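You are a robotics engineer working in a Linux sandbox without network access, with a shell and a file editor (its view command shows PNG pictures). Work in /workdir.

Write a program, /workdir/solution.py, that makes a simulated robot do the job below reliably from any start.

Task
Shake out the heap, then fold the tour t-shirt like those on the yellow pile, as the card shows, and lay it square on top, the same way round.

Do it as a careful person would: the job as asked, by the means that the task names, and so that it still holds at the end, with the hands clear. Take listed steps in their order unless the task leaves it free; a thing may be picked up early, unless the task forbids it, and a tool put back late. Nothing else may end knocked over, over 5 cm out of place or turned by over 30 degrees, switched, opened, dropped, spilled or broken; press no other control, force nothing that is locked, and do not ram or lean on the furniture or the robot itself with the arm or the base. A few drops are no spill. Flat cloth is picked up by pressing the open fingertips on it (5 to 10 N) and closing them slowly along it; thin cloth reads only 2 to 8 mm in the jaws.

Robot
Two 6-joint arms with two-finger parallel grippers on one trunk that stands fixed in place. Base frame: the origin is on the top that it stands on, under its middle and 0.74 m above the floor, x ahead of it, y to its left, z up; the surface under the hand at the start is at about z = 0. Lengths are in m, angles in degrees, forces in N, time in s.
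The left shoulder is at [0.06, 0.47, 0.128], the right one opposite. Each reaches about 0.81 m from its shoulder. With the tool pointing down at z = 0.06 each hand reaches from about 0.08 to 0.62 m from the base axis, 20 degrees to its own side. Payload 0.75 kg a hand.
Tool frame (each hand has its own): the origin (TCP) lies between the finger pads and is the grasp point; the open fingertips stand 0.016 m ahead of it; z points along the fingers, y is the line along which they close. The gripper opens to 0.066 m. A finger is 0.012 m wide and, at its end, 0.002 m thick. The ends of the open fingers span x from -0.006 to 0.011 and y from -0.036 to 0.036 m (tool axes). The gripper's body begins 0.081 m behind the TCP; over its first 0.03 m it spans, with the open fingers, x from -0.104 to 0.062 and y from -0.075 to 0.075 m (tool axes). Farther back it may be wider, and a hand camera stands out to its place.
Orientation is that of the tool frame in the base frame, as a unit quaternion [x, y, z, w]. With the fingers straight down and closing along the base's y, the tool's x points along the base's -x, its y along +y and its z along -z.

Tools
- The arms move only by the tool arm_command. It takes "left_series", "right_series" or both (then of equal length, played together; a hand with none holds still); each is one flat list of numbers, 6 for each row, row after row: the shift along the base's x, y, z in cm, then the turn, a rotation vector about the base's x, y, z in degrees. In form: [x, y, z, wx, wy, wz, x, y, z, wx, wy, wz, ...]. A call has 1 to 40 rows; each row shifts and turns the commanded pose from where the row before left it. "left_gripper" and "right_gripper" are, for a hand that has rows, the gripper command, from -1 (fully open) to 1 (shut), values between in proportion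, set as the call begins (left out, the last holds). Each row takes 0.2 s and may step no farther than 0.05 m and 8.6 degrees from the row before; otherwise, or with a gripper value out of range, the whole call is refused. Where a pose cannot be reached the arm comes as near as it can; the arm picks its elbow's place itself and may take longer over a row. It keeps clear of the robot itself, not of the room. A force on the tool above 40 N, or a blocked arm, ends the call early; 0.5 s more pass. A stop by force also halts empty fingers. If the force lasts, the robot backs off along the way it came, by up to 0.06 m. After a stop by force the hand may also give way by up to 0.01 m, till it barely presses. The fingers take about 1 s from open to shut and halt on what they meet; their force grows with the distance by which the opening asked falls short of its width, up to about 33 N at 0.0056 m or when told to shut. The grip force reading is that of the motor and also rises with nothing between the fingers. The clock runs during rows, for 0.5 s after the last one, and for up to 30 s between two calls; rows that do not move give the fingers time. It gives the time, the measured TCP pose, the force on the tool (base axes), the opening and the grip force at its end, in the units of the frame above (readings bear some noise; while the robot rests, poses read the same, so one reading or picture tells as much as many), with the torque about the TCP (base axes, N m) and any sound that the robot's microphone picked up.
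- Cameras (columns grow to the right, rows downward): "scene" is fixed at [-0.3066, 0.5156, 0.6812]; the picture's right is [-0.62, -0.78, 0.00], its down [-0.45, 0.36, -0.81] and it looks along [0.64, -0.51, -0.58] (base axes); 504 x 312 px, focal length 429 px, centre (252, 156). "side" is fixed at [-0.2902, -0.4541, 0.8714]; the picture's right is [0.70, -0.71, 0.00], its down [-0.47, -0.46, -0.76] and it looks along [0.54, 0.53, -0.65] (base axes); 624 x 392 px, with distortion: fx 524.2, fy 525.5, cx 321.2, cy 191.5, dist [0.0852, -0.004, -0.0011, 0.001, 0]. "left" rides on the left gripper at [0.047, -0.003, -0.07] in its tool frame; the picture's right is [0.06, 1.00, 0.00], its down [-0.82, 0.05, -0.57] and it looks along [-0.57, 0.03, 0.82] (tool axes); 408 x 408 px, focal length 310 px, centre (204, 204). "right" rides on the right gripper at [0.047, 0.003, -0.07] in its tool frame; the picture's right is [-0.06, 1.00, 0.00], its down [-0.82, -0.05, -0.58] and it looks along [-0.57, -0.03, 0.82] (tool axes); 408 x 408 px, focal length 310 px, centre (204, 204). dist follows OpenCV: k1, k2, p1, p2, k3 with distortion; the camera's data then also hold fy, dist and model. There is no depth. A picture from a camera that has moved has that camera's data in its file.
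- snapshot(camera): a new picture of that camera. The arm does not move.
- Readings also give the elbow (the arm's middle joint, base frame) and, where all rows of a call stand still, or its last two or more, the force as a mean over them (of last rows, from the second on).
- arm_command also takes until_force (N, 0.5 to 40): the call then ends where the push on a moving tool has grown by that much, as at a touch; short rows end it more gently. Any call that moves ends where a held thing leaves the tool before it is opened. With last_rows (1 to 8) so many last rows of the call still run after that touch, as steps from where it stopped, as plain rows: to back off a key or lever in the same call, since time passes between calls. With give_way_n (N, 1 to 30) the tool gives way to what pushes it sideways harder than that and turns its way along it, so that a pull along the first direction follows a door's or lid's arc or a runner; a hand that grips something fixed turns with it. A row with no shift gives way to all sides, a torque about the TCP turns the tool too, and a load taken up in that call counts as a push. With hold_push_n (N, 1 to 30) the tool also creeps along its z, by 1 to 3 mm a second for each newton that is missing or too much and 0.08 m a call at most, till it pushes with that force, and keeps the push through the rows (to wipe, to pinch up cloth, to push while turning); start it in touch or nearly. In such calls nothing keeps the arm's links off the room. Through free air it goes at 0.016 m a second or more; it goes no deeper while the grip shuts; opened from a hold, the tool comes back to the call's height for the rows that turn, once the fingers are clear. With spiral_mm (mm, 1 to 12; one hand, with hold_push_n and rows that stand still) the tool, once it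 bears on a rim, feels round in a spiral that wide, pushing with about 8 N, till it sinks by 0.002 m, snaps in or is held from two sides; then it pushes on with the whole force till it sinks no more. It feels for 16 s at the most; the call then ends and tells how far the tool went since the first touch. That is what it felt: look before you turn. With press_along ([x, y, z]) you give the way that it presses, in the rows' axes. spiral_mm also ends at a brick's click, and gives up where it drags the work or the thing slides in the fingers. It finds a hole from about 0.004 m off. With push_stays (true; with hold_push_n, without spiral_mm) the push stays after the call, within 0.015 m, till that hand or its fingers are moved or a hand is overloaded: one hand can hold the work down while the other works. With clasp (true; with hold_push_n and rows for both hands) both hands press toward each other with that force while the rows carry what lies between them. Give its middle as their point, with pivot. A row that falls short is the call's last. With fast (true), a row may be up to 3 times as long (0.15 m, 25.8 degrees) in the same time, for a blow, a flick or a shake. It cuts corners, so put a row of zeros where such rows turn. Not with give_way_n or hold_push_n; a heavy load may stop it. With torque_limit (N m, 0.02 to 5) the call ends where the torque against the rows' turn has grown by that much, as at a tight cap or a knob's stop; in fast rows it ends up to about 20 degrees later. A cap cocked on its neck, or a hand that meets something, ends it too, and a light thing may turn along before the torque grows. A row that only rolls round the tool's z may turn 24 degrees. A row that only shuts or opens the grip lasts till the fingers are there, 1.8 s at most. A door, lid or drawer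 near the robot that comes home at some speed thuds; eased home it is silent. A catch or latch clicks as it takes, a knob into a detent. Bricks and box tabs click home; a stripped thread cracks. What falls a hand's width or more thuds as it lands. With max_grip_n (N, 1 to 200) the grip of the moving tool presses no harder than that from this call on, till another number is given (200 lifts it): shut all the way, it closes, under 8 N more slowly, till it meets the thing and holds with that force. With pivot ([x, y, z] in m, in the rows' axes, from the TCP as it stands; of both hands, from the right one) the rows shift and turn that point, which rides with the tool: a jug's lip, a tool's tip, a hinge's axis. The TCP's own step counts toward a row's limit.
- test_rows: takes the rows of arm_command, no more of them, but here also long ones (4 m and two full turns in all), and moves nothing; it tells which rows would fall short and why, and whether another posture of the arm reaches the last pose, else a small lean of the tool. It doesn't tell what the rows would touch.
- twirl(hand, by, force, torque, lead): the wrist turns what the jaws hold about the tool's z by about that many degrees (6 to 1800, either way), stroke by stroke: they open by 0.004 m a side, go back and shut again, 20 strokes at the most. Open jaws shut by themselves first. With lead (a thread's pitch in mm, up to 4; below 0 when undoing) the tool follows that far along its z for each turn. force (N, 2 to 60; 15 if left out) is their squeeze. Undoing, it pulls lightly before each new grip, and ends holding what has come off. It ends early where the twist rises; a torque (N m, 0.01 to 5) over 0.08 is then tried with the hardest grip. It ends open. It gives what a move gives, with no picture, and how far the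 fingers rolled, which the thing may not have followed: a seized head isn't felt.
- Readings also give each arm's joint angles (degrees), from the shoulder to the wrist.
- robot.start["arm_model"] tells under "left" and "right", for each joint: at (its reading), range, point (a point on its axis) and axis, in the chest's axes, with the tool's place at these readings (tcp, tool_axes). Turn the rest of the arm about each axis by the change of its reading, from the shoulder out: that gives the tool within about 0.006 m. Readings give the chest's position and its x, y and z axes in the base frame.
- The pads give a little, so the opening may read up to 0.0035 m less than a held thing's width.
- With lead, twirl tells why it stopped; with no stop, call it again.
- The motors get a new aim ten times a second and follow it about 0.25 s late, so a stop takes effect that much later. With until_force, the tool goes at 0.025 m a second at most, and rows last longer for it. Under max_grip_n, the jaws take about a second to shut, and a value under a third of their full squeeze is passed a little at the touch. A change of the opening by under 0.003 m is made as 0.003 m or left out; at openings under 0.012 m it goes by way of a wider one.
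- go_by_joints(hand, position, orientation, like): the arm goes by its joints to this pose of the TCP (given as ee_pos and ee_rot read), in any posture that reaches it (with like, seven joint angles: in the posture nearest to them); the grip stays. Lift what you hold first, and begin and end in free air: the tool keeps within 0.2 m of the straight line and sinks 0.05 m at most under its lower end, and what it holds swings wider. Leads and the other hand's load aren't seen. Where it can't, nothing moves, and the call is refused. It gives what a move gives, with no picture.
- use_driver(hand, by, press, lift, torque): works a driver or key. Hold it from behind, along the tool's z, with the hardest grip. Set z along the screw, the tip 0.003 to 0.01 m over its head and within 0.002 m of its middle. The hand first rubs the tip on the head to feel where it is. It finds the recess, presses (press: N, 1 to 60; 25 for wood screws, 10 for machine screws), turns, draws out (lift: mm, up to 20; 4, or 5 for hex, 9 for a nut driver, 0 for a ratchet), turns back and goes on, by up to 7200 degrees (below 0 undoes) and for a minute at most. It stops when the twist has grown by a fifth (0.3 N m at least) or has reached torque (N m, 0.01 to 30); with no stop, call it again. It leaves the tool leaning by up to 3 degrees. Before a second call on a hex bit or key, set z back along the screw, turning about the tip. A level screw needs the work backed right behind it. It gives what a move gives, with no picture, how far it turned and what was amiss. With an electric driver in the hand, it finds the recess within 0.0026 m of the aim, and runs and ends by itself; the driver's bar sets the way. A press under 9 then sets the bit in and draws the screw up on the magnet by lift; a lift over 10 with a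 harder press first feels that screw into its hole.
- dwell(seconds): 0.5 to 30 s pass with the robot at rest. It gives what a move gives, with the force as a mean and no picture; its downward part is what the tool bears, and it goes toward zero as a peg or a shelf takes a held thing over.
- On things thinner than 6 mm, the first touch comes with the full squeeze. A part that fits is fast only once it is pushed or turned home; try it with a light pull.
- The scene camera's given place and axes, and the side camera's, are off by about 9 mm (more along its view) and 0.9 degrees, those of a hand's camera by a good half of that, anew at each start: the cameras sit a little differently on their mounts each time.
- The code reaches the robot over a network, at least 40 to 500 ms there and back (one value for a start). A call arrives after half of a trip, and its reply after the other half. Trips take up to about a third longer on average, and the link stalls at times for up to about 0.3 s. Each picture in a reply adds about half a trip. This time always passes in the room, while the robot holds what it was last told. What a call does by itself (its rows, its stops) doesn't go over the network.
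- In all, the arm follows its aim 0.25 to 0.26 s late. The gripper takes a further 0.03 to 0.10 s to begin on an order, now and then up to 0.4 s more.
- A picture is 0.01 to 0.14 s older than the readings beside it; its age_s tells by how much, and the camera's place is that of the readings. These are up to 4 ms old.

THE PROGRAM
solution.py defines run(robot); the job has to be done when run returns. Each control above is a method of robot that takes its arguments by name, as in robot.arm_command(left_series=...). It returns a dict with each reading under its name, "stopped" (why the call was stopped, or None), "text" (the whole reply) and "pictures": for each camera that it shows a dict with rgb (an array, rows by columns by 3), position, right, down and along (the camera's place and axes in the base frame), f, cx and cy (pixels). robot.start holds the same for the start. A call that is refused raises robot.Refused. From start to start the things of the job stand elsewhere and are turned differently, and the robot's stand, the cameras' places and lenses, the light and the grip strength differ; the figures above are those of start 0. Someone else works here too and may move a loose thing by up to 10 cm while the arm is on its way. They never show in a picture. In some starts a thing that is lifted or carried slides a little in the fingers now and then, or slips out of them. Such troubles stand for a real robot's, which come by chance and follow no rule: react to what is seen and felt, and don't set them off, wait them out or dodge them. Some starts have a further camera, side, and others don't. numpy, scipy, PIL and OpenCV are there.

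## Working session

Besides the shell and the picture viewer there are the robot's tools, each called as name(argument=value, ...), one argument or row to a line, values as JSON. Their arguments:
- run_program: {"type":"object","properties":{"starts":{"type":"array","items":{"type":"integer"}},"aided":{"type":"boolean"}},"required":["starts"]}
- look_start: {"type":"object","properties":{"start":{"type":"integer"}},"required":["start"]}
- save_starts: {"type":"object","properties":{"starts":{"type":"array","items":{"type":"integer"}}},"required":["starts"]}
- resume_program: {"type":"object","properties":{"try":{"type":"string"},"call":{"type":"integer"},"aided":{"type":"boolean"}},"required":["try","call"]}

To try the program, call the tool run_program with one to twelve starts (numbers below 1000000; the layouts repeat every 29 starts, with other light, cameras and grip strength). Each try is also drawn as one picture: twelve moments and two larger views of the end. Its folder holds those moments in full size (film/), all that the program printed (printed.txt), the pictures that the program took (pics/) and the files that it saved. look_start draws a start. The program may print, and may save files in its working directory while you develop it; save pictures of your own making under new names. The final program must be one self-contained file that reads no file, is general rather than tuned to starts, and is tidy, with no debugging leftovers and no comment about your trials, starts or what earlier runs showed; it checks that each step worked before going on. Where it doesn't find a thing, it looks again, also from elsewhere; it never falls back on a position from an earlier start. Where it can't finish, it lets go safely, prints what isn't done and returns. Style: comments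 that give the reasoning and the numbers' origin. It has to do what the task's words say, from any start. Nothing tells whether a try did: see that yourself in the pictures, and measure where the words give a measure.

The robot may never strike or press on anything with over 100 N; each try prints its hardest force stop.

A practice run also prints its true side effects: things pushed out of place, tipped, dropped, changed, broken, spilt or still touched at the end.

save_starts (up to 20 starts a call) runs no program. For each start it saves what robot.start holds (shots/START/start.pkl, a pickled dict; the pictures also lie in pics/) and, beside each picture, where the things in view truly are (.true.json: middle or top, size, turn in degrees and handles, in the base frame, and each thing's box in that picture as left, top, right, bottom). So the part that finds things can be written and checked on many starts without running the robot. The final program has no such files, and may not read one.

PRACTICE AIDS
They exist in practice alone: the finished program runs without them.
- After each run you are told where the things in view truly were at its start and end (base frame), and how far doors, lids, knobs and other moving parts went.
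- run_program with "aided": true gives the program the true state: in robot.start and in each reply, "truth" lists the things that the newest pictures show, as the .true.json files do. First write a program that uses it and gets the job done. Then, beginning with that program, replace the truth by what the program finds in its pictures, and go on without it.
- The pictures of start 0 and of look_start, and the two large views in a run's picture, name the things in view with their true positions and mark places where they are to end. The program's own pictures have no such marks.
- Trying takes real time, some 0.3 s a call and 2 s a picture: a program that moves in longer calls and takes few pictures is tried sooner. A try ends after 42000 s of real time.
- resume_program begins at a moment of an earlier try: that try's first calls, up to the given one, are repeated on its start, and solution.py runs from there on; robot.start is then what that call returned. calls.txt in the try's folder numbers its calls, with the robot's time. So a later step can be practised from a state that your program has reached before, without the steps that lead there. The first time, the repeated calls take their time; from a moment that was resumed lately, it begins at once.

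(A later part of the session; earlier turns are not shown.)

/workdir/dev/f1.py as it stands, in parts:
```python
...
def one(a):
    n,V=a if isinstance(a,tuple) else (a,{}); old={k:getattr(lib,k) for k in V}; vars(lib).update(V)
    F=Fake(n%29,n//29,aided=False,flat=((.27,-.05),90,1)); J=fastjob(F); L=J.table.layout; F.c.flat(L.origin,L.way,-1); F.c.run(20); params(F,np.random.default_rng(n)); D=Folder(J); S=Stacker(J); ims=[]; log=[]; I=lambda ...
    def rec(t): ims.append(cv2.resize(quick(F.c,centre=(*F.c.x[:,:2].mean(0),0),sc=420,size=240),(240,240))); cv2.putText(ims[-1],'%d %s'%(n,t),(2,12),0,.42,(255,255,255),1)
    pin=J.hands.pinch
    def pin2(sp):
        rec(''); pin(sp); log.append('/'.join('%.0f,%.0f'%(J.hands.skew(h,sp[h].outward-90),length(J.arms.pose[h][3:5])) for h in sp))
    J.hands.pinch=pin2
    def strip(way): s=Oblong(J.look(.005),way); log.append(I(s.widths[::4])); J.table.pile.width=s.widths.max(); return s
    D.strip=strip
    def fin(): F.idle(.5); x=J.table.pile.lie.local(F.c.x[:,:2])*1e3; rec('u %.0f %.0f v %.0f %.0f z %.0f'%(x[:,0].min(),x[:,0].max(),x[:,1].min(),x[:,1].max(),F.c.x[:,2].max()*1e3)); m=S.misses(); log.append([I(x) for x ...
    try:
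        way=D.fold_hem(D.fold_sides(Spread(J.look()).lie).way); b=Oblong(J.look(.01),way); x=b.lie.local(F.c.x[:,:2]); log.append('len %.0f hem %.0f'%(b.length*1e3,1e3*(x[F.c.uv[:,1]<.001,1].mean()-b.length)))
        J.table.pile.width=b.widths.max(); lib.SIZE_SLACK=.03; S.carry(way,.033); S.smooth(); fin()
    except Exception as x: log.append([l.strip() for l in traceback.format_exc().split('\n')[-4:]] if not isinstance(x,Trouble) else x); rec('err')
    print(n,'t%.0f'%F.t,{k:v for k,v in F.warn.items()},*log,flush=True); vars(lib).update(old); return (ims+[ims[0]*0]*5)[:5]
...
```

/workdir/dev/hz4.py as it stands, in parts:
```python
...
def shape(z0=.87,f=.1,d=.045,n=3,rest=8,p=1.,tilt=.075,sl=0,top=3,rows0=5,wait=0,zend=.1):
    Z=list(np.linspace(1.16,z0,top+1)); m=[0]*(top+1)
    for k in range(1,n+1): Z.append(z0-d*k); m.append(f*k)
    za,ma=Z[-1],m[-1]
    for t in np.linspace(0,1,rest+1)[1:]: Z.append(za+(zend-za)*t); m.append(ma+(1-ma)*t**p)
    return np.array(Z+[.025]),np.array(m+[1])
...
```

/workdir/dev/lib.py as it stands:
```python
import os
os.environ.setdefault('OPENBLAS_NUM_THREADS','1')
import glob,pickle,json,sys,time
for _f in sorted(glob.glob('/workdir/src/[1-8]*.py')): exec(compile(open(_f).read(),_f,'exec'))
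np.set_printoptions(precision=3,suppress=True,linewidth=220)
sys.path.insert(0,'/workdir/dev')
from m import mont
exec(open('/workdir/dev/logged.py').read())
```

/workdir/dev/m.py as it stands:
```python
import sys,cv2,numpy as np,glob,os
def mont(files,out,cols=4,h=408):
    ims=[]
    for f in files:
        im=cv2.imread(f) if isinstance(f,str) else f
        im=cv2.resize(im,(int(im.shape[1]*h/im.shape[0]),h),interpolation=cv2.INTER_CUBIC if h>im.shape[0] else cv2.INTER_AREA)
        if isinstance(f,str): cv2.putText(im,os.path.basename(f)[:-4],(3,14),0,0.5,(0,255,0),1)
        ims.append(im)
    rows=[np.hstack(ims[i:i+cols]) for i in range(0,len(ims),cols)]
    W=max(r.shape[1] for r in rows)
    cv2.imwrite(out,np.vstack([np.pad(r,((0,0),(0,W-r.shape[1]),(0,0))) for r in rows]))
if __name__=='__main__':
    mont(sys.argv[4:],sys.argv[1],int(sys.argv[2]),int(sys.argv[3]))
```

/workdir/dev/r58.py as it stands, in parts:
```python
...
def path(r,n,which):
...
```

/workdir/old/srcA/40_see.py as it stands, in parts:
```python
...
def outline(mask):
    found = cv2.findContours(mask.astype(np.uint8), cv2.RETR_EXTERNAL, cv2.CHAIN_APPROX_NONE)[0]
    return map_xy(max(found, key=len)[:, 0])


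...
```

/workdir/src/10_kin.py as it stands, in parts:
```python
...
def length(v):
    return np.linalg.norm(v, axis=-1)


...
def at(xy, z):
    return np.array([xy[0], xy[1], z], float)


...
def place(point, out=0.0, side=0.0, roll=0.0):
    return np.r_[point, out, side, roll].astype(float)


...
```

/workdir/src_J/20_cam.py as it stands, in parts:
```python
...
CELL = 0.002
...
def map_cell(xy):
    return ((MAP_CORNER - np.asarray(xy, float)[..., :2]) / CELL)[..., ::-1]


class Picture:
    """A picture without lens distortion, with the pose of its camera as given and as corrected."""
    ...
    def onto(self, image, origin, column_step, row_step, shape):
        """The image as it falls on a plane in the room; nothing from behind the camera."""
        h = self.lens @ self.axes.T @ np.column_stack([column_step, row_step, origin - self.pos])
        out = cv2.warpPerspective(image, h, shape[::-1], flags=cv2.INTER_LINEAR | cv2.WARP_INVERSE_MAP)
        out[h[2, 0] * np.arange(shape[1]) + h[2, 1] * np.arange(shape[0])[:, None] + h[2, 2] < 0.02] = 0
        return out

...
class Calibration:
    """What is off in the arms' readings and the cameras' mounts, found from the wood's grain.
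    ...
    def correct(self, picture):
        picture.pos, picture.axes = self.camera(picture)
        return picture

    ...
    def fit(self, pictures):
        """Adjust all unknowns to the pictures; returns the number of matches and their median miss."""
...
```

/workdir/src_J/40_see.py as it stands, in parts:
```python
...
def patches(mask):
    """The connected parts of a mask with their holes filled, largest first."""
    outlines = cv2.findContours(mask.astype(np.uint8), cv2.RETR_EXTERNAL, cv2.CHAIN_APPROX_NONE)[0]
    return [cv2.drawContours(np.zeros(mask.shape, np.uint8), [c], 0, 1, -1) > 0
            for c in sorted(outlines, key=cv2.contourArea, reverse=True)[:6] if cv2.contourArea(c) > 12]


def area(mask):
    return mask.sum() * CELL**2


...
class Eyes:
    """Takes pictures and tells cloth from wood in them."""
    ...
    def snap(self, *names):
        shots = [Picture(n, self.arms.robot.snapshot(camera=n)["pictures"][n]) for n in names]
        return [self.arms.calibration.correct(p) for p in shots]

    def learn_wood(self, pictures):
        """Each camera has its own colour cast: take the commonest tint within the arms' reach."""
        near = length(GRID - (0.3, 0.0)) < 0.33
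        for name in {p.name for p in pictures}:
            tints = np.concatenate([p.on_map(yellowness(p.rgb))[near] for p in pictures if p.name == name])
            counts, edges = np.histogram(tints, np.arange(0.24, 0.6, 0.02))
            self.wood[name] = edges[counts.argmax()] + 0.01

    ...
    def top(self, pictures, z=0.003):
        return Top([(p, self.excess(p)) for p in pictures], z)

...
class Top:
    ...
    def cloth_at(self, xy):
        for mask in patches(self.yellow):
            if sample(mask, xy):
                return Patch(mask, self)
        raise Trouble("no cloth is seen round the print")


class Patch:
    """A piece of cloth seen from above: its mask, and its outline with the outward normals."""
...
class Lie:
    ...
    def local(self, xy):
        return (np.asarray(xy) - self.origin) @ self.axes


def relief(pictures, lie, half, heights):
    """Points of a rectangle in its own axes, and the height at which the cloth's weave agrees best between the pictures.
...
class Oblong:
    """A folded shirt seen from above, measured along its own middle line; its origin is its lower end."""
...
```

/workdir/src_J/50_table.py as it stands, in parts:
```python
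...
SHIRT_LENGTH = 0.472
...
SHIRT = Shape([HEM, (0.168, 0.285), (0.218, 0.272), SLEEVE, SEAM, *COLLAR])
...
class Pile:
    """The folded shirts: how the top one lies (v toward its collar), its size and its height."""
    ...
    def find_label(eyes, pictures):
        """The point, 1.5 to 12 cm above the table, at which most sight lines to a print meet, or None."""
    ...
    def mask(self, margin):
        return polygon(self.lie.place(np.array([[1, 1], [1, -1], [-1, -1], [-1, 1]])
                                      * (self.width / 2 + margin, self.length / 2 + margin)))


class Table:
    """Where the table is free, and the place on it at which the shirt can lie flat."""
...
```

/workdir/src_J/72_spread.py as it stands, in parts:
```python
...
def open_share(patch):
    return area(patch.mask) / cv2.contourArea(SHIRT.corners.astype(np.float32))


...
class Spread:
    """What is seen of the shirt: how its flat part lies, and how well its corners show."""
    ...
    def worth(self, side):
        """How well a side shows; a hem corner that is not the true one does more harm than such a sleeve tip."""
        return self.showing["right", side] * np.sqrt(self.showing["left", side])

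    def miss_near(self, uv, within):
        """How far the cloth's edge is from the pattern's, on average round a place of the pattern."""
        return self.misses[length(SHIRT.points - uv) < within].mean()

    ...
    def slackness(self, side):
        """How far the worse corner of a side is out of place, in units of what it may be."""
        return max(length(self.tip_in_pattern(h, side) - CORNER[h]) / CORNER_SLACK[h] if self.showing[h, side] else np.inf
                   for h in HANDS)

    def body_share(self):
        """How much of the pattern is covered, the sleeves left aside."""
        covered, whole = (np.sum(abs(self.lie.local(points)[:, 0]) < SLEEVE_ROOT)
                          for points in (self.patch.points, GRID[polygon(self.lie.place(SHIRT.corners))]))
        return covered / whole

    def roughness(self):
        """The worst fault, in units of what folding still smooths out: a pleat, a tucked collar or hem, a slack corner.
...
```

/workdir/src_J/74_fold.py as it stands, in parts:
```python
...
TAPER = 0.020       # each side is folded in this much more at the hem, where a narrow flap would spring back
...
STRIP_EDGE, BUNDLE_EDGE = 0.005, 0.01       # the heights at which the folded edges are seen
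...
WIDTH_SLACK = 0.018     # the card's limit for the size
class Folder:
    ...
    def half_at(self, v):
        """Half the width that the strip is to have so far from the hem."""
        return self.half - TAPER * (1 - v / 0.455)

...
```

```bash
cd /workdir/dev; cat > rep.py <<'E'
"""Replay the program's own perception on the pictures of a clean run."""
from lib import *
import types,re
def load(run,s):
    out=[]
    for f in sorted(glob.glob(f'/workdir/runs/{run}_start{s}/pics/*.png'),key=lambda f:int(os.path.basename(f).split('_')[0])):
        k,n=os.path.basename(f)[:-4].split('_'); d=json.load(open(f[:-4]+'.json')); d['rgb']=cv2.imread(f)[...,::-1]
        out.append((int(k),n,d))
    return out
def setup(run,s):
    P=load(run,s); names=[n for k,n,d in P if k==0]; P=[p for p in P if p[0]>0]
    nf=len(names)-2
    pics=[Picture(n,d) for k,n,d in P]
    cf=f'/workdir/st/cal_{run}_{s}.pkl'
    cal=Calibration(names)
    sur=pics[:12+nf]
    if os.path.exists(cf): cal.errors=pickle.load(open(cf,'rb'))
    else:
        print(s,'fit',cal.fit([cal.correct(p) for p in sur])); pickle.dump(cal.errors,open(cf,'wb'))
    for p in pics: cal.correct(p)
    arms=types.SimpleNamespace(robot=types.SimpleNamespace(start={'pictures':{n:0 for n in names}}),calibration=cal)
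    eyes=Eyes(arms); eyes.learn_wood(sur)
    pile=None
    for n in (2,3,4):
        try: pile=Pile(eyes,pics[12+nf:12+nf+n]); break
        except Trouble: pass
    return P,pics,eyes,pile,nf
E
cat > fin.py <<'E'
from rep import *
run=sys.argv[1]; S=eval(sys.argv[2])
ims=[]
for s in S:
    P,pics,eyes,pile,nf=setup(run,s)
    last=pics[-3:]
    label=Pile.find_label(eyes,last)
    if label is None or any(p.name!='right' for p in last): print(s,'no label'); continue
    uv,z=relief(last,pile.lie,(0.135,0.15),np.arange(0.0,0.12,CELL))
    zz=z[(abs(uv[...,0])<0.08)&(abs(uv[...,1])<0.095)]
    lev=np.nanmedian(zz)
    pt=eyes.top(last,(label[2]+pile.height)/2).cloth_at(label)
    q=pile.lie.local(pt.points)
    out=np.r_[-q.min(0),q.max(0)]-np.tile((pile.width/2,pile.length/2),2)
    off=pile.lie.local(label[:2])-(0,pile.lie.local(pile.label[:2])[1])
    print(s,'pile w,l,h %.0f %.0f %.0f way %.0f'%(pile.width*1e3,pile.length*1e3,pile.height*1e3,pile.lie.way),'union out(-u,-v,+u,+v)',np.round(out*1e3),'label off',np.round(off*1e3),'z label %.0f med %.0f p98 %.0f'%((label[2]-pile.height)*1e3,(lev-pile.height)*1e3,(np.nanpercentile(zz,98)-pile.height)*1e3))
    # view
    N=400; st=0.00085
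    ax=pile.lie.axes
    def view(p,zv): 
        o=at(pile.lie.place((-N/2*st,N/2*st)),zv)
        return p.onto(p.rgb,o,at(st*ax[:,0],0),at(-st*ax[:,1],0),(N,N))[...,::-1].copy()
    best=min(last,key=lambda p:length(p.pos[:2]-pile.lie.origin))
    im=view(best,lev-0.006)
    for m,c in ((0,(0,255,0)),(0.025,(0,0,255))):
        a=np.array([pile.width/2+m,pile.length/2+m])/st
        cv2.rectangle(im,tuple(np.round(N/2-a).astype(int)),tuple(np.round(N/2+a).astype(int)),c,1)
    cv2.putText(im,str(s),(3,16),0,0.6,(255,255,255),2)
    h=np.nan_to_num((z-pile.height)/0.06,nan=-1)
    hm=cv2.applyColorMap((np.clip(h,0,1)*255).astype(np.uint8),cv2.COLORMAP_TURBO); hm[h<-0.1]=0
    hm=hm.transpose(1,0,2)[::-1]
    hm=cv2.resize(hm,None,fx=CELL/st,fy=CELL/st,interpolation=cv2.INTER_NEAREST)
    H=np.zeros((N,N,3),np.uint8); y0=(N-hm.shape[0])//2; x0=(N-hm.shape[1])//2; H[y0:y0+hm.shape[0],x0:x0+hm.shape[1]]=hm
    for m,c in ((0,(255,255,255)),):
        a=np.array([pile.width/2+m,pile.length/2+m])/st
        cv2.rectangle(H,tuple(np.round(N/2-a).astype(int)),tuple(np.round(N/2+a).astype(int)),c,1)
    ims+= [im,H]
for k in range(0,len(ims),12):
    mont(ims[k:k+12],f'/workdir/view/fin{run}_{k//12}.png',4,400)
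E
time python3 fin.py 028 "[174,175,176,177,178,179,180,181,182,183,185]"
```

```text
174 fit (1494, 0.00028367678583484377)
174 pile w,l,h 207 231 40 way 13 union out(-u,-v,+u,+v) [-1. -2.  4.  2.] label off [-3. 12.] z label 31 med 32 p98 42
175 fit (1613, 0.0002951235137630837)
175 pile w,l,h 210 232 38 way 330 union out(-u,-v,+u,+v) [  8.  -9. -13.   8.] label off [-15.  19.] z label 43 med 36 p98 54
176 fit (1726, 0.000302000761166997)
176 pile w,l,h 206 230 39 way 352 union out(-u,-v,+u,+v) [12.  9. -6.  7.] label off [-4.  6.] z label 36 med 33 p98 43
177 fit (1638, 0.00037920511740363225)
177 pile w,l,h 207 231 38 way 351 union out(-u,-v,+u,+v) [14. -1. -8.  7.] label off [-15.   9.] z label 31 med 32 p98 40
178 fit (1603, 0.0002418453614107582)
178 pile w,l,h 208 233 38 way 7 union out(-u,-v,+u,+v) [ 3.  1. 10. -6.] label off [ 8. 14.] z label 39 med 36 p98 48
179 fit (1074, 0.00023551177837940486)
179 pile w,l,h 209 234 36 way 12 union out(-u,-v,+u,+v) [ 7.  6.  6. -2.] label off [ -2. -10.] z label 35 med 32 p98 42
180 fit (1664, 0.0002831138168239722)
180 pile w,l,h 207 232 37 way 6 union out(-u,-v,+u,+v) [18.  4.  1. -6.] label off [-17.  -6.] z label 38 med 35 p98 45
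181 fit (1742, 0.0003154952970057394)
181 pile w,l,h 207 231 37 way 351 union out(-u,-v,+u,+v) [ 8. 13.  2. -1.] label off [-3.  7.] z label 34 med 33 p98 43
182 fit (1502, 0.00022662537569813443)
182 pile w,l,h 205 229 44 way 8 union out(-u,-v,+u,+v) [ 7.  2. -1.  7.] label off [-10.   8.] z label 30 med 28 p98 40
183 fit (1576, 0.00031356036938121556)
183 pile w,l,h 208 233 37 way 12 union out(-u,-v,+u,+v) [-2.  7. -3. -5.] label off [-10.   5.] z label 46 med 41 p98 53
185 fit (1481, 0.0003830876165567462)
185 pile w,l,h 208 231 37 way 12 union out(-u,-v,+u,+v) [ 8. 11. -1. -3.] label off [-8.  3.] z label 28 med 29 p98 43
real	0m33.680s
user	0m31.724s
sys	0m0.967s
```

View /workdir/view/fin028_0.png

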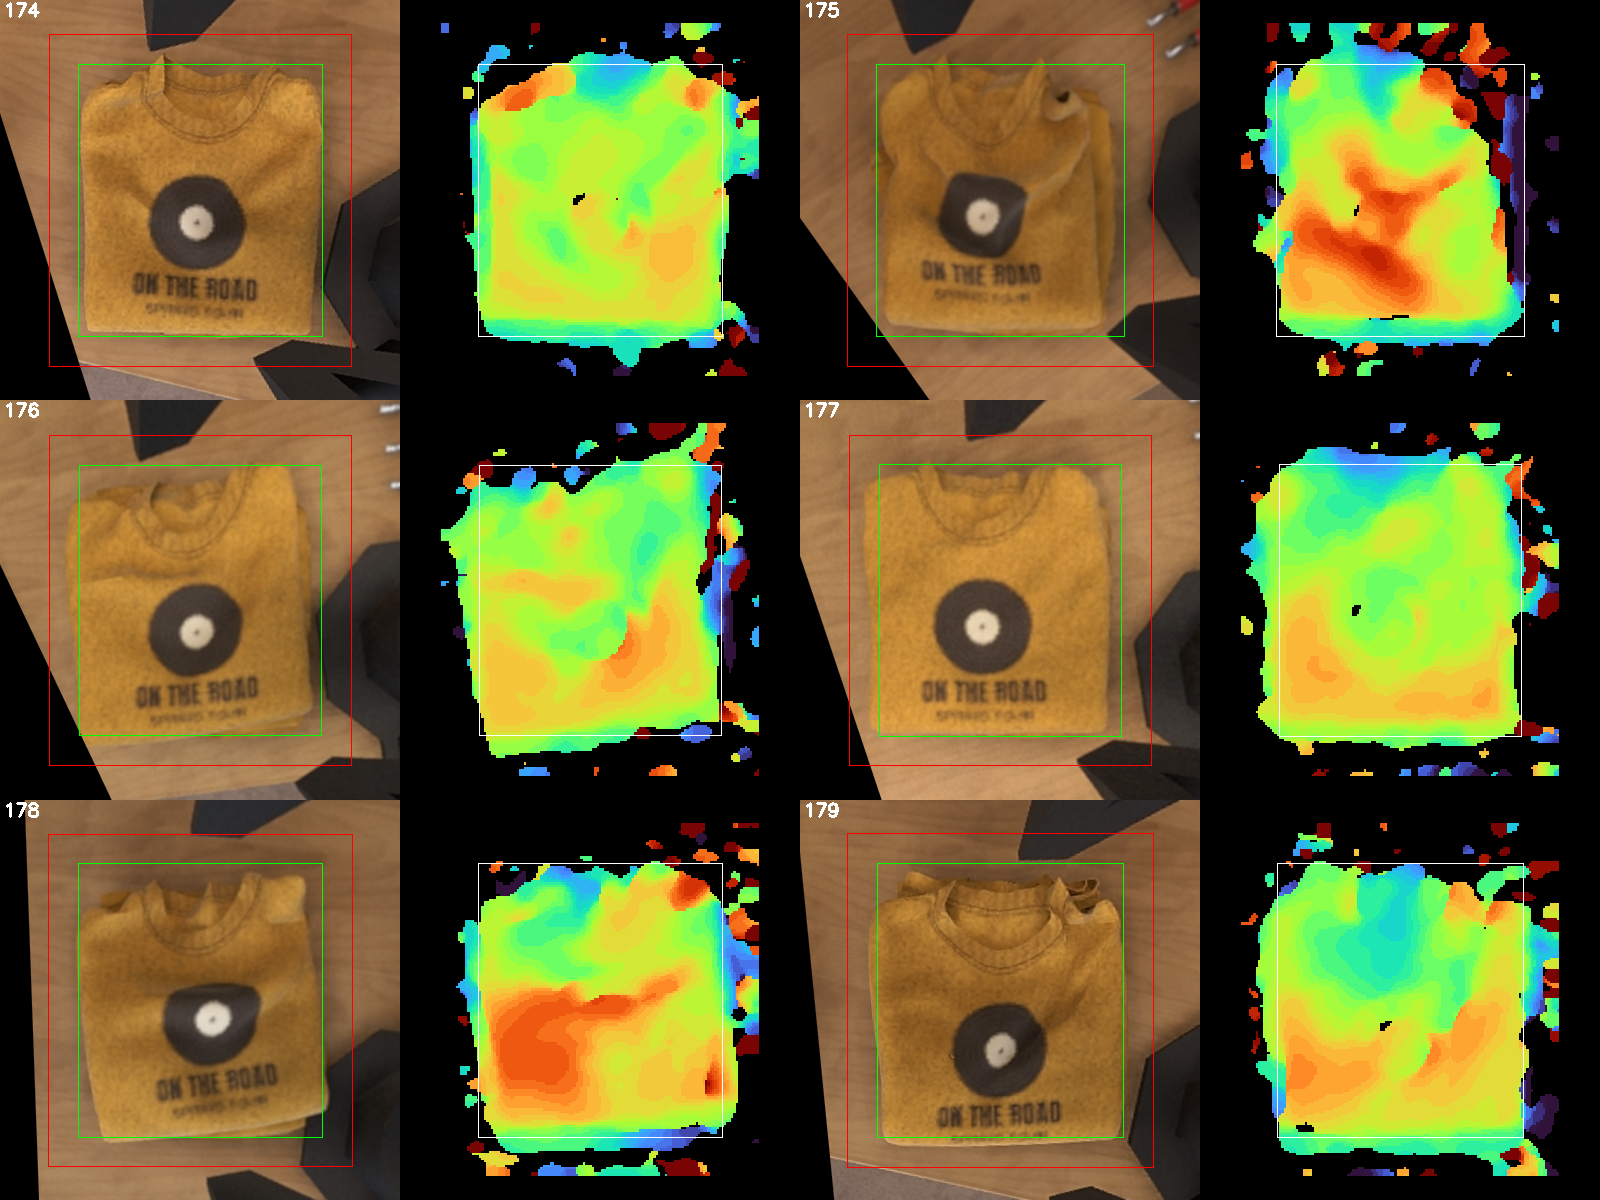

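View /workdir/view/fin028_1.png

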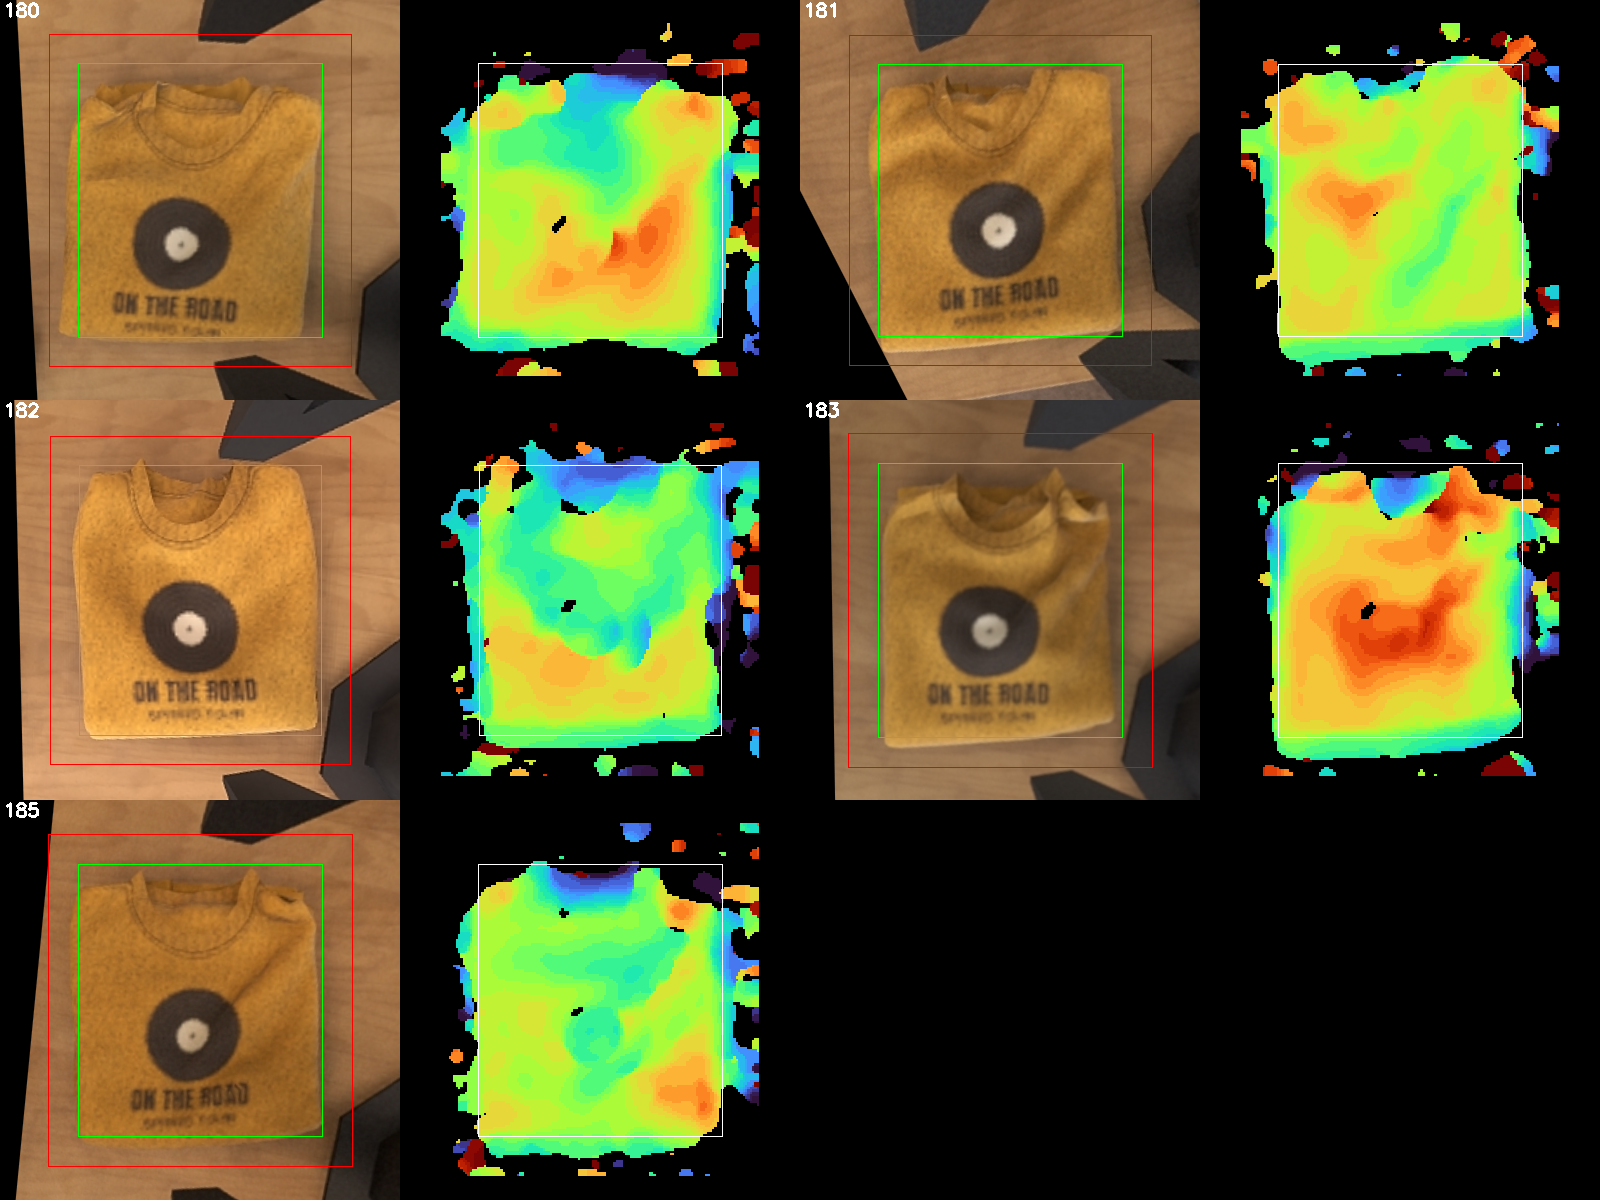

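```bash
cd /workdir/dev; cat ../runs/028_start*/calls.txt | awk '{$1="";$2="";$3="";print}' | sort | uniq -c | sort -rn | head; cat > seq.py <<'E'
from rep import *
run=sys.argv[1]; s=int(sys.argv[2]); sl=eval(sys.argv[3]) if len(sys.argv)>3 else slice(None)
P,pics,eyes,pile,nf=setup(run,s)
table=Table(pile,eyes.top(pics[:12]))
print('spare',table.spare,'layout',table.layout.origin,table.layout.way)
T=[float(l.split()[1]) for l in open(f'/workdir/runs/{run}_start{s}/calls.txt') if 'snapshot' in l]
assert len(T)==len(pics),(len(T),len(pics))
ims=[]
for i in range(12+nf+2,len(pics)-1):
    if pics[i].name=='left' and pics[i+1].name=='right':
        top=eyes.top(pics[i:i+2]); f=patches(top.yellow&~pile.mask(0.015))
        if not f: continue
        patch=Patch(f[0],top); seen=Spread(patch)
        im=np.clip(top.rgb[...,::-1],0,255).astype(np.uint8).copy()
        if seen.recognised: cv2.polylines(im,[np.round(map_cell(seen.lie.place(SHIRT.corners))).astype(np.int32)],True,(255,0,0),1)
        im=im[50:400,90:480].copy()
        cv2.putText(im,'%.0f s'%T[i],(3,20),0,0.7,(255,255,255),2)
        ims.append(im)
        print('%4.0f'%T[i],'open %.2f up %d way %3.0f rough %.2f'%(open_share(patch),seen.face_up,seen.lie.way,seen.roughness()),'[body %.2f open %.2f collar %.2f hem %.2f sl+ %.2f sl- %.2f]'%((1.035-seen.body_share())/0.06,(1.04-open_share(patch))/0.09,seen.miss_near((0,SHIRT_LENGTH),0.13)/0.013,seen.miss_near((0,0),0.1)/0.008,seen.slackness(1),seen.slackness(-1)),'worth %.2f %.2f'%(seen.worth(1),seen.worth(-1)))
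mont(ims[sl],f'/workdir/view/seq{s}.png',7,240)
E
python3 seq.py 028 184
```

```text
   1282    arm_command
    678    snapshot
    314    test_rows
184 fit (1619, 0.00030515225914709977)
spare 0.01678759977221489 layout [ 0.325 -0.055] 90
  21 open 0.14 up 0 way 221 rough inf [body 15.39 open 9.99 collar 7.21 hem 35.82 sl+ inf sl- inf] worth 0.00 0.00
  94 open 0.90 up 0 way  96 rough 3.89 [body 2.24 open 1.50 collar 0.60 hem 3.89 sl+ 0.53 sl- 2.14] worth 0.64 0.06
 120 open 0.92 up 0 way  99 rough 3.27 [body 2.10 open 1.34 collar 0.65 hem 3.27 sl+ 0.89 sl- 2.00] worth 0.46 0.09
 145 open 0.84 up 1 way  95 rough 7.92 [body 3.40 open 2.20 collar 0.45 hem 7.92 sl+ 1.52 sl- 1.64] worth 0.23 0.17
 169 open 0.91 up 1 way  98 rough 4.41 [body 2.37 open 1.49 collar 0.52 hem 4.41 sl+ 0.99 sl- 1.49] worth 0.50 0.22
 194 open 0.83 up 0 way  94 rough 6.17 [body 3.50 open 2.33 collar 1.13 hem 6.17 sl+ 1.08 sl- 1.68] worth 0.33 0.17
 221 open 0.90 up 0 way 100 rough 3.98 [body 2.49 open 1.59 collar 0.76 hem 3.98 sl+ 0.96 sl- 1.53] worth 0.49 0.19
 246 open 0.85 up 1 way  97 rough 6.82 [body 3.20 open 2.11 collar 0.61 hem 6.82 sl+ 1.01 sl- 2.02] worth 0.44 0.05
 274 open 0.92 up 1 way 102 rough 2.91 [body 2.09 open 1.31 collar 0.47 hem 2.91 sl+ 1.03 sl- 2.08] worth 0.38 0.06
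 299 open 0.77 up 0 way  93 rough 7.43 [body 4.35 open 3.01 collar 1.83 hem 7.43 sl+ 1.40 sl- 1.53] worth 0.23 0.14
 327 open 0.83 up 0 way  95 rough 6.00 [body 3.49 open 2.33 collar 1.31 hem 6.00 sl+ 0.89 sl- 1.54] worth 0.43 0.22
 386 open 0.83 up 1 way  91 rough 4.02 [body 3.04 open 2.29 collar 4.02 hem 0.29 sl+ 0.46 sl- 0.41] worth 0.66 0.66
 411 open 0.95 up 0 way  92 rough 1.37 [body 1.37 open 1.03 collar 0.81 hem 0.54 sl+ 0.28 sl- 0.43] worth 0.67 0.82
 434 open 0.94 up 0 way  95 rough 1.69 [body 1.57 open 1.07 collar 1.69 hem 0.20 sl+ 0.10 sl- 0.47] worth 0.74 0.57
 459 open 0.99 up 0 way  94 rough 1.19 [body 0.75 open 0.59 collar 1.19 hem 0.35 sl+ 0.10 sl- 0.40] worth 0.85 0.56
 484 open 0.99 up 0 way  96 rough 1.06 [body 0.86 open 0.59 collar 1.06 hem 0.48 sl+ 0.30 sl- 0.71] worth 0.75 0.50
 502 open 0.71 up 0 way  98 rough inf [body 5.20 open 3.69 collar 1.39 hem 0.48 sl+ 0.21 sl- inf] worth 0.86 0.00
 518 open 0.45 up 0 way  91 rough inf [body 9.16 open 6.57 collar 2.31 hem 4.79 sl+ inf sl- inf] worth 0.00 0.00
 524 open 0.45 up 0 way  91 rough inf [body 9.17 open 6.57 collar 2.32 hem 4.78 sl+ inf sl- inf] worth 0.00 0.00
 618 open 0.52 up 0 way 212 rough inf [body 8.23 open 5.79 collar 1.36 hem 14.16 sl+ inf sl- inf] worth 0.00 0.00
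 677 open 0.92 up 0 way  89 rough 2.08 [body 1.84 open 1.38 collar 2.08 hem 0.36 sl+ 0.21 sl- 0.77] worth 0.86 0.35
 703 open 0.94 up 0 way  91 rough 2.14 [body 1.63 open 1.09 collar 2.14 hem 0.33 sl+ 0.13 sl- 0.31] worth 0.84 0.82
 728 open 0.96 up 0 way  91 rough 1.95 [body 1.29 open 0.87 collar 1.95 hem 0.22 sl+ 0.07 sl- 0.15] worth 0.90 0.81
 753 open 0.97 up 0 way  94 rough 1.16 [body 0.53 open 0.75 collar 0.47 hem 0.29 sl+ 0.16 sl- 1.16] worth 0.85 0.17
 778 open 0.95 up 1 way  90 rough inf [body 0.80 open 0.97 collar 0.65 hem 0.25 sl+ inf sl- 0.13] worth 0.00 0.84
 804 open 0.96 up 0 way  90 rough 1.51 [body 1.29 open 0.87 collar 1.51 hem 0.27 sl+ 0.17 sl- 0.39] worth 0.69 0.70
```

View /workdir/view/seq184.png

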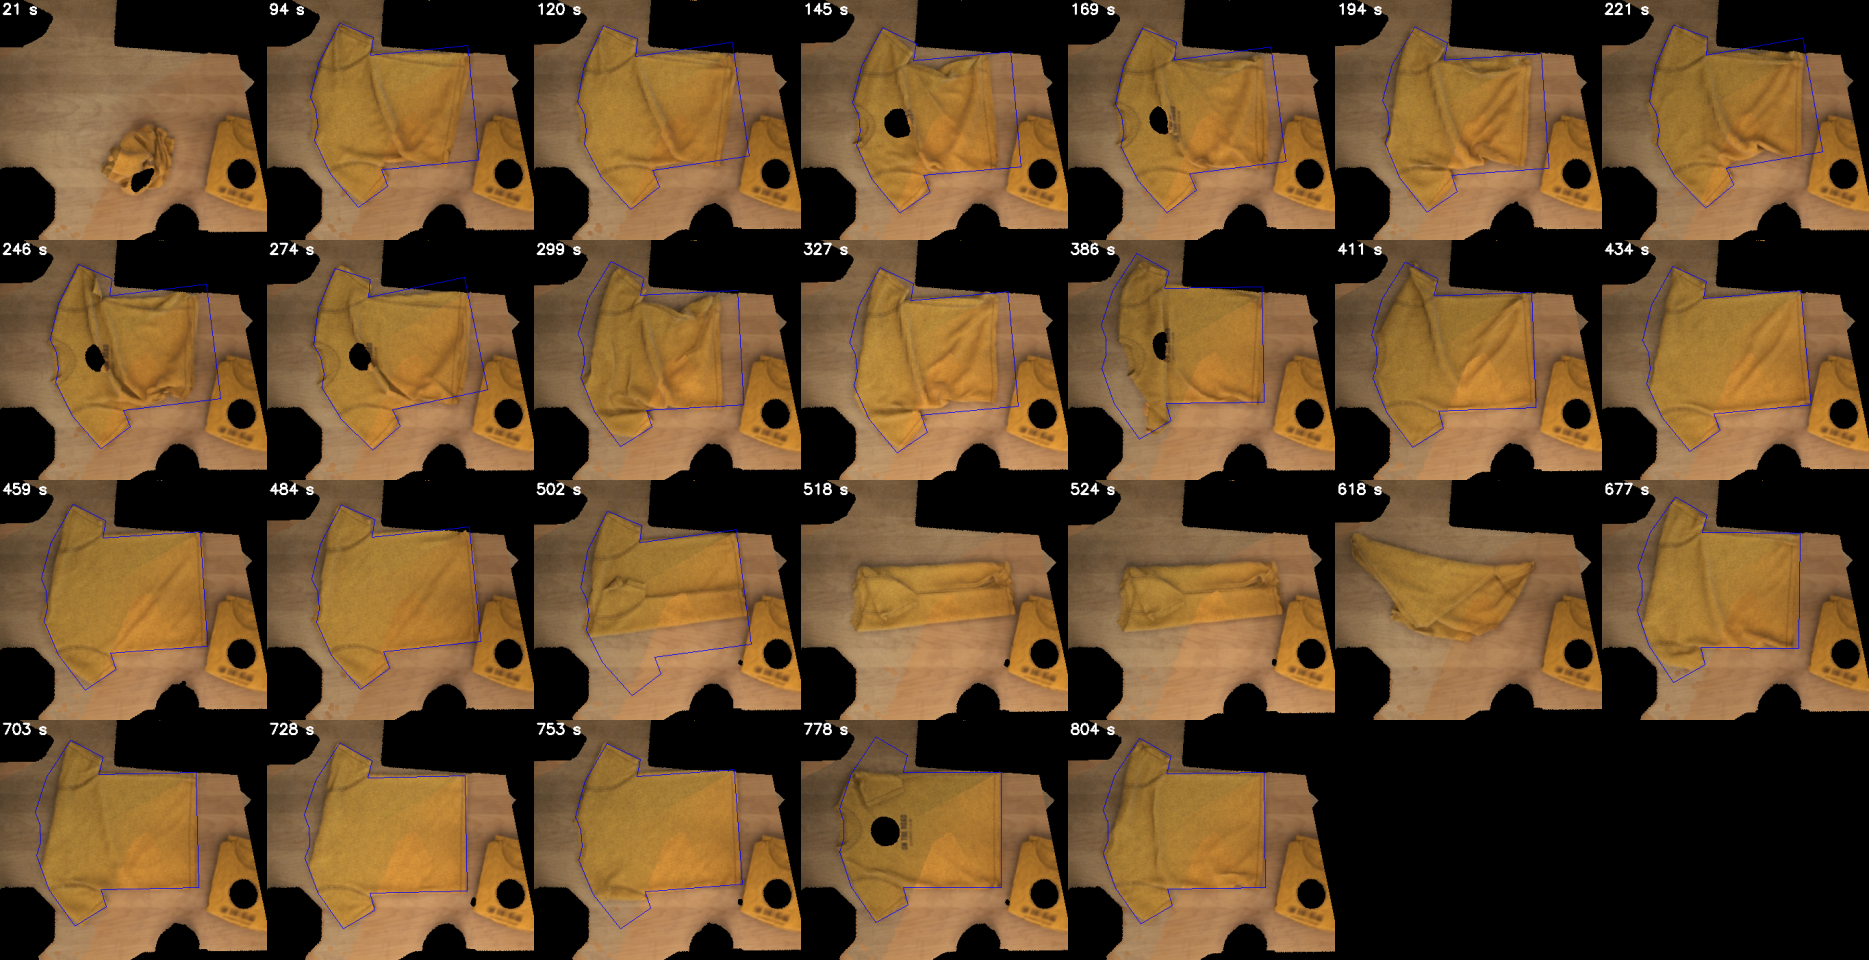

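```bash
cd /workdir/dev; cat > strip.py <<'E'
from rep import *
run=sys.argv[1]
for s in eval(sys.argv[2]):
    P,pics,eyes,pile,nf=setup(run,s)
    T=[float(l.split()[1]) for l in open(f'/workdir/runs/{run}_start{s}/calls.txt') if 'snapshot' in l]
    half=pile.width/2+0.0025; half_at=lambda v: half-TAPER*(1-v/0.455)
    for i in range(12+nf+2,len(pics)-1):
        if pics[i].name=='left' and pics[i+1].name=='right':
            top=eyes.top(pics[i:i+2],STRIP_EDGE); f=patches(top.yellow&~pile.mask(0.015))
            if not f: continue
            patch=Patch(f[0],top)
            c,sd,a=cv2.minAreaRect(patch.outline.astype(np.float32))
            if min(sd)<0.24 and max(sd)>0.42 and area(patch.mask)>0.8*sd[0]*sd[1]:
                st=Oblong(patch,92); spare=2*half-st.widths
                print(s,'%.0f s'%T[i],'len %.0f'%(st.length*1e3),'narrow %.0f'%(1e3*np.mean(2*half_at(st.stations[:4])-st.widths[:4])),'spare',np.round(spare*1e3),'slack',WIDTH_SLACK)
E
python3 strip.py 028 "range(174,186)"; for s in 175 178 182 185; do echo == $s; python3 seq.py 028 $s | cut -c1-120; done; python3 m.py ../view/seqs.png 1 480 ../view/seq175.png ../view/seq178.png
```

```text
174 174 s len 469 narrow -1 spare [35. 27. 26. 23. 21. 19. 16. 10.  6.] slack 0.018
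175 270 s len 480 narrow 2 spare [32. 31. 28. 30. 27. 26. 23. 18. 16.] slack 0.018
176 128 s len 474 narrow -7 spare [26. 24. 18. 16. 14. 11.  7.  4.  2.] slack 0.018
177 196 s len 477 narrow -1 spare [37. 31. 23. 19. 15. 13.  5. -3. -7.] slack 0.018
178 393 s len 469 narrow 0 spare [38. 31. 26. 21. 19. 17. 15.  9.  2.] slack 0.018
179 157 s len 474 narrow -6 spare [26. 22. 20. 22. 21. 20. 14.  8.  6.] slack 0.018
180 216 s len 473 narrow -3 spare [32. 26. 24. 22. 14. 12.  8.  0. -8.] slack 0.018
181 146 s len 470 narrow 0 spare [36. 32. 28. 22. 18. 10.  4. -2. -4.] slack 0.018
182 592 s len 472 narrow -3 spare [ 34.  26.  22.  20.  18.  14.   6.  -4. -10.] slack 0.018
183 258 s len 468 narrow 16 spare [51. 48. 45. 35. 25. 21. 18.  9. -6.] slack 0.018
184 518 s len 469 narrow 20 spare [55. 49. 47. 44. 42. 38. 33. 30. 31.] slack 0.018
184 524 s len 468 narrow 20 spare [53. 51. 47. 44. 42. 38. 33. 29. 31.] slack 0.018
185 381 s len 473 narrow -4 spare [34. 26. 20. 16. 12. 12. 10. -0. -4.] slack 0.018
== 175
spare 0.015181399881839752 layout [ 0.32  -0.065] 98
  23 open 0.13 up 0 way 213 rough inf [body 15.58 open 10.12 collar 7.23 hem 36.19 sl+ inf sl- inf] worth 0.00 0.00
 104 open 0.78 up 0 way  99 rough 5.53 [body 3.95 open 2.89 collar 5.53 hem 0.26 sl+ 0.74 sl- 0.28] worth 0.26 0.71
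 133 open 0.79 up 0 way  96 rough 5.41 [body 3.66 open 2.75 collar 5.41 hem 0.19 sl+ 0.56 sl- 0.37] worth 0.44 0.67
 158 open 0.82 up 0 way 104 rough 6.58 [body 3.28 open 2.39 collar 0.58 hem 6.58 sl+ 0.90 sl- 2.15] worth 0.56 0.02
 182 open 0.91 up 1 way 104 rough 1.64 [body 1.64 open 1.41 collar 0.53 hem 0.90 sl+ 0.63 sl- 0.59] worth 0.40 0.52
 212 open 0.95 up 0 way  99 rough 1.71 [body 1.49 open 0.98 collar 0.51 hem 1.71 sl+ 0.32 sl- 0.82] worth 0.54 0.56
 236 open 1.02 up 0 way  95 rough 0.49 [body 0.30 open 0.18 collar 0.49 hem 0.31 sl+ 0.22 sl- 0.21] worth 0.61 0.87
 254 open 0.78 up 0 way  96 rough inf [body 3.94 open 2.91 collar 0.75 hem 0.48 sl+ 0.27 sl- inf] worth 0.57 0.00
 270 open 0.51 up 0 way 277 rough inf [body 8.08 open 5.88 collar 2.82 hem 2.16 sl+ inf sl- inf] worth 0.00 0.00
 292 open 0.29 up 0 way  33 rough inf [body 12.82 open 8.30 collar 3.11 hem 32.58 sl+ inf sl- inf] worth 0.00 0.00
== 178
spare 0.030000001192092896 layout [ 0.28  -0.095] 90
  27 open 0.15 up 0 way 241 rough inf [body 14.62 open 9.93 collar 1.89 hem 36.90 sl+ inf sl- inf] worth 0.00 0.00
  89 open 0.57 up 0 way 223 rough inf [body 7.47 open 5.22 collar 0.85 hem 14.16 sl+ 0.58 sl- inf] worth 0.38 0.00
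 169 open 0.66 up 0 way  -4 rough 11.79 [body 6.29 open 4.21 collar 11.79 hem 1.22 sl+ 0.83 sl- 0.63] worth 0.40 0.27
 211 open 0.74 up 0 way 355 rough 7.98 [body 4.79 open 3.28 collar 7.98 hem 0.44 sl+ 0.65 sl- 0.13] worth 0.47 0.85
 254 open 0.69 up 0 way 359 rough 9.77 [body 5.60 open 3.88 collar 9.77 hem 0.34 sl+ 1.04 sl- 0.35] worth 0.28 0.53
 332 open 0.85 up 0 way  87 rough 4.15 [body 2.88 open 2.11 collar 4.15 hem 0.18 sl+ 0.51 sl- 0.61] worth 0.69 0.56
 358 open 0.97 up 0 way  97 rough 0.92 [body 0.81 open 0.74 collar 0.58 hem 0.39 sl+ 0.23 sl- 0.92] worth 0.89 0.33
 377 open 0.74 up 0 way  97 rough inf [body 4.41 open 3.32 collar 0.66 hem 1.34 sl+ 0.26 sl- inf] worth 0.85 0.00
 393 open 0.50 up 0 way  92 rough inf [body 8.13 open 5.95 collar 1.45 hem 4.40 sl+ inf sl- inf] worth 0.00 0.00
 418 open 0.27 up 0 way  40 rough inf [body 12.89 open 8.60 collar 3.73 hem 32.19 sl+ inf sl- inf] worth 0.00 0.00
== 182
spare 0.02196899987757206 layout [ 0.3   -0.075] 90
  18 open 0.15 up 0 way  62 rough inf [body 14.53 open 9.88 collar 1.80 hem 36.41 sl+ inf sl- inf] worth 0.00 0.00
  75 open 0.60 up 0 way 215 rough inf [body 7.14 open 4.90 collar 0.50 hem 14.57 sl+ 0.63 sl- inf] worth 0.34 0.00
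 128 open 0.94 up 0 way  96 rough 2.90 [body 1.75 open 1.16 collar 0.64 hem 2.90 sl+ 0.78 sl- 1.46] worth 0.54 0.25
 152 open 0.94 up 0 way  93 rough 1.16 [body 1.16 open 1.11 collar 0.54 hem 0.86 sl+ 0.18 sl- 0.98] worth 0.80 0.15
 175 open 0.92 up 1 way  92 rough 1.38 [body 1.31 open 1.33 collar 0.70 hem 1.38 sl+ 1.16 sl- 0.17] worth 0.15 0.81
 200 open 0.97 up 0 way  94 rough 1.22 [body 1.12 open 0.78 collar 0.59 hem 1.22 sl+ 0.30 sl- 0.89] worth 0.83 0.53
 222 open 0.97 up 0 way  97 rough 1.38 [body 1.22 open 0.81 collar 0.52 hem 1.38 sl+ 0.50 sl- 1.01] worth 0.73 0.47
 246 open 0.96 up 0 way  97 rough 1.68 [body 1.38 open 0.84 collar 0.45 hem 1.68 sl+ 0.51 sl- 1.12] worth 0.60 0.43
 268 open 0.95 up 0 way  98 rough 2.20 [body 1.65 open 1.00 collar 0.46 hem 2.20 sl+ 0.74 sl- 1.11] worth 0.52 0.44
 291 open 0.94 up 1 way  93 rough 3.19 [body 1.75 open 1.13 collar 0.52 hem 3.19 sl+ 0.72 sl- 0.80] worth 0.64 0.53
 314 open 0.93 up 0 way  93 rough 3.58 [body 1.55 open 1.27 collar 0.51 hem 3.58 sl+ 0.65 sl- 0.87] worth 0.71 0.44
 336 open 0.96 up 0 way  91 rough 1.67 [body 1.36 open 0.84 collar 1.67 hem 0.27 sl+ 0.08 sl- 0.13] worth 0.86 0.79
 374 open 0.66 up 0 way 353 rough 7.86 [body 6.18 open 4.19 collar 7.86 hem 5.25 sl+ 1.41 sl- 0.68] worth 0.25 0.47
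 411 open 0.64 up 0 way   4 rough inf [body 6.40 open 4.46 collar 11.71 hem 0.23 sl+ inf sl- 0.33] worth 0.00 0.53
 447 open 0.69 up 0 way   1 rough 9.28 [body 5.46 open 3.87 collar 9.28 hem 3.09 sl+ 0.92 sl- 1.07] worth 0.29 0.36
 485 open 0.69 up 0 way 360 rough 10.19 [body 5.52 open 3.94 collar 10.19 hem 0.27 sl+ 1.15 sl- 0.65] worth 0.14 0.35
 539 open 0.90 up 1 way  94 rough 2.75 [body 2.38 open 1.56 collar 0.40 hem 2.75 sl+ 1.08 sl- 0.91] worth 0.34 0.57
 562 open 0.99 up 0 way  91 rough 0.82 [body 0.82 open 0.55 collar 0.49 hem 0.78 sl+ 0.23 sl- 0.62] worth 0.72 0.65
 578 open 0.76 up 0 way  90 rough inf [body 4.28 open 3.14 collar 0.56 hem 1.08 sl+ 0.19 sl- inf] worth 0.80 0.00
 592 open 0.52 up 0 way  83 rough inf [body 7.91 open 5.79 collar 1.65 hem 3.89 sl+ inf sl- inf] worth 0.00 0.00
 611 open 0.29 up 0 way  26 rough inf [body 12.83 open 8.37 collar 3.54 hem 31.64 sl+ inf sl- inf] worth 0.00 0.00
== 185
spare 0.02079800993793421 layout [ 0.315 -0.055] 90
  16 open 0.17 up 0 way  34 rough inf [body 14.84 open 9.68 collar 5.12 hem 36.54 sl+ inf sl- inf] worth 0.00 0.00
  68 open 0.59 up 0 way 212 rough inf [body 7.24 open 4.96 collar 0.47 hem 16.50 sl+ 0.65 sl- inf] worth 0.27 0.00
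 120 open 0.91 up 0 way  94 rough 2.80 [body 2.01 open 1.42 collar 0.39 hem 2.80 sl+ 0.43 sl- 1.17] worth 0.65 0.34
 142 open 0.92 up 0 way  99 rough 2.37 [body 2.04 open 1.29 collar 0.46 hem 2.37 sl+ 0.69 sl- 1.98] worth 0.61 0.08
 166 open 0.86 up 1 way  93 rough 5.52 [body 2.90 open 1.97 collar 0.26 hem 5.52 sl+ 1.76 sl- 0.83] worth 0.15 0.48
 192 open 0.90 up 0 way  89 rough 2.33 [body 2.08 open 1.55 collar 0.90 hem 2.33 sl+ 0.59 sl- 1.03] worth 0.65 0.37
 215 open 0.95 up 0 way  95 rough 1.57 [body 1.57 open 1.00 collar 0.37 hem 1.38 sl+ 0.62 sl- 1.42] worth 0.61 0.27
 237 open 0.84 up 1 way  92 rough 4.31 [body 3.36 open 2.21 collar 2.26 hem 4.31 sl+ 1.02 sl- 1.31] worth 0.35 0.31
 263 open 0.96 up 1 way  94 rough 1.28 [body 1.28 open 0.87 collar 0.35 hem 0.80 sl+ 0.54 sl- 1.24] worth 0.56 0.33
 285 open 0.93 up 0 way  95 rough 2.65 [body 1.74 open 1.26 collar 0.50 hem 2.65 sl+ 0.53 sl- 0.73] worth 0.60 0.57
 307 open 0.96 up 0 way  98 rough 2.42 [body 1.56 open 0.93 collar 0.39 hem 2.42 sl+ 0.44 sl- 0.91] worth 0.79 0.54
 329 open 1.01 up 0 way  92 rough 0.75 [body 0.72 open 0.38 collar 0.35 hem 0.75 sl+ 0.28 sl- 0.14] worth 0.74 0.90
 341 open 1.01 up 0 way  92 rough 1.15 [body 0.52 open 0.30 collar 0.38 hem 1.15 sl+ 0.20 sl- 0.21] worth 0.77 0.78
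 353 open 1.02 up 0 way  93 rough 1.37 [body 0.54 open 0.28 collar 0.39 hem 1.37 sl+ 0.20 sl- 0.16] worth 0.73 0.79
 368 open 0.78 up 0 way  93 rough inf [body 4.03 open 2.94 collar 0.52 hem 1.00 sl+ 0.19 sl- inf] worth 0.75 0.00
 381 open 0.53 up 0 way 274 rough inf [body 7.77 open 5.72 collar 2.97 hem 1.71 sl+ inf sl- inf] worth 0.00 0.00
 403 open 0.28 up 0 way  90 rough inf [body 12.21 open 8.45 collar 17.14 hem 2.21 sl+ inf sl- inf] worth 0.00 0.00
```

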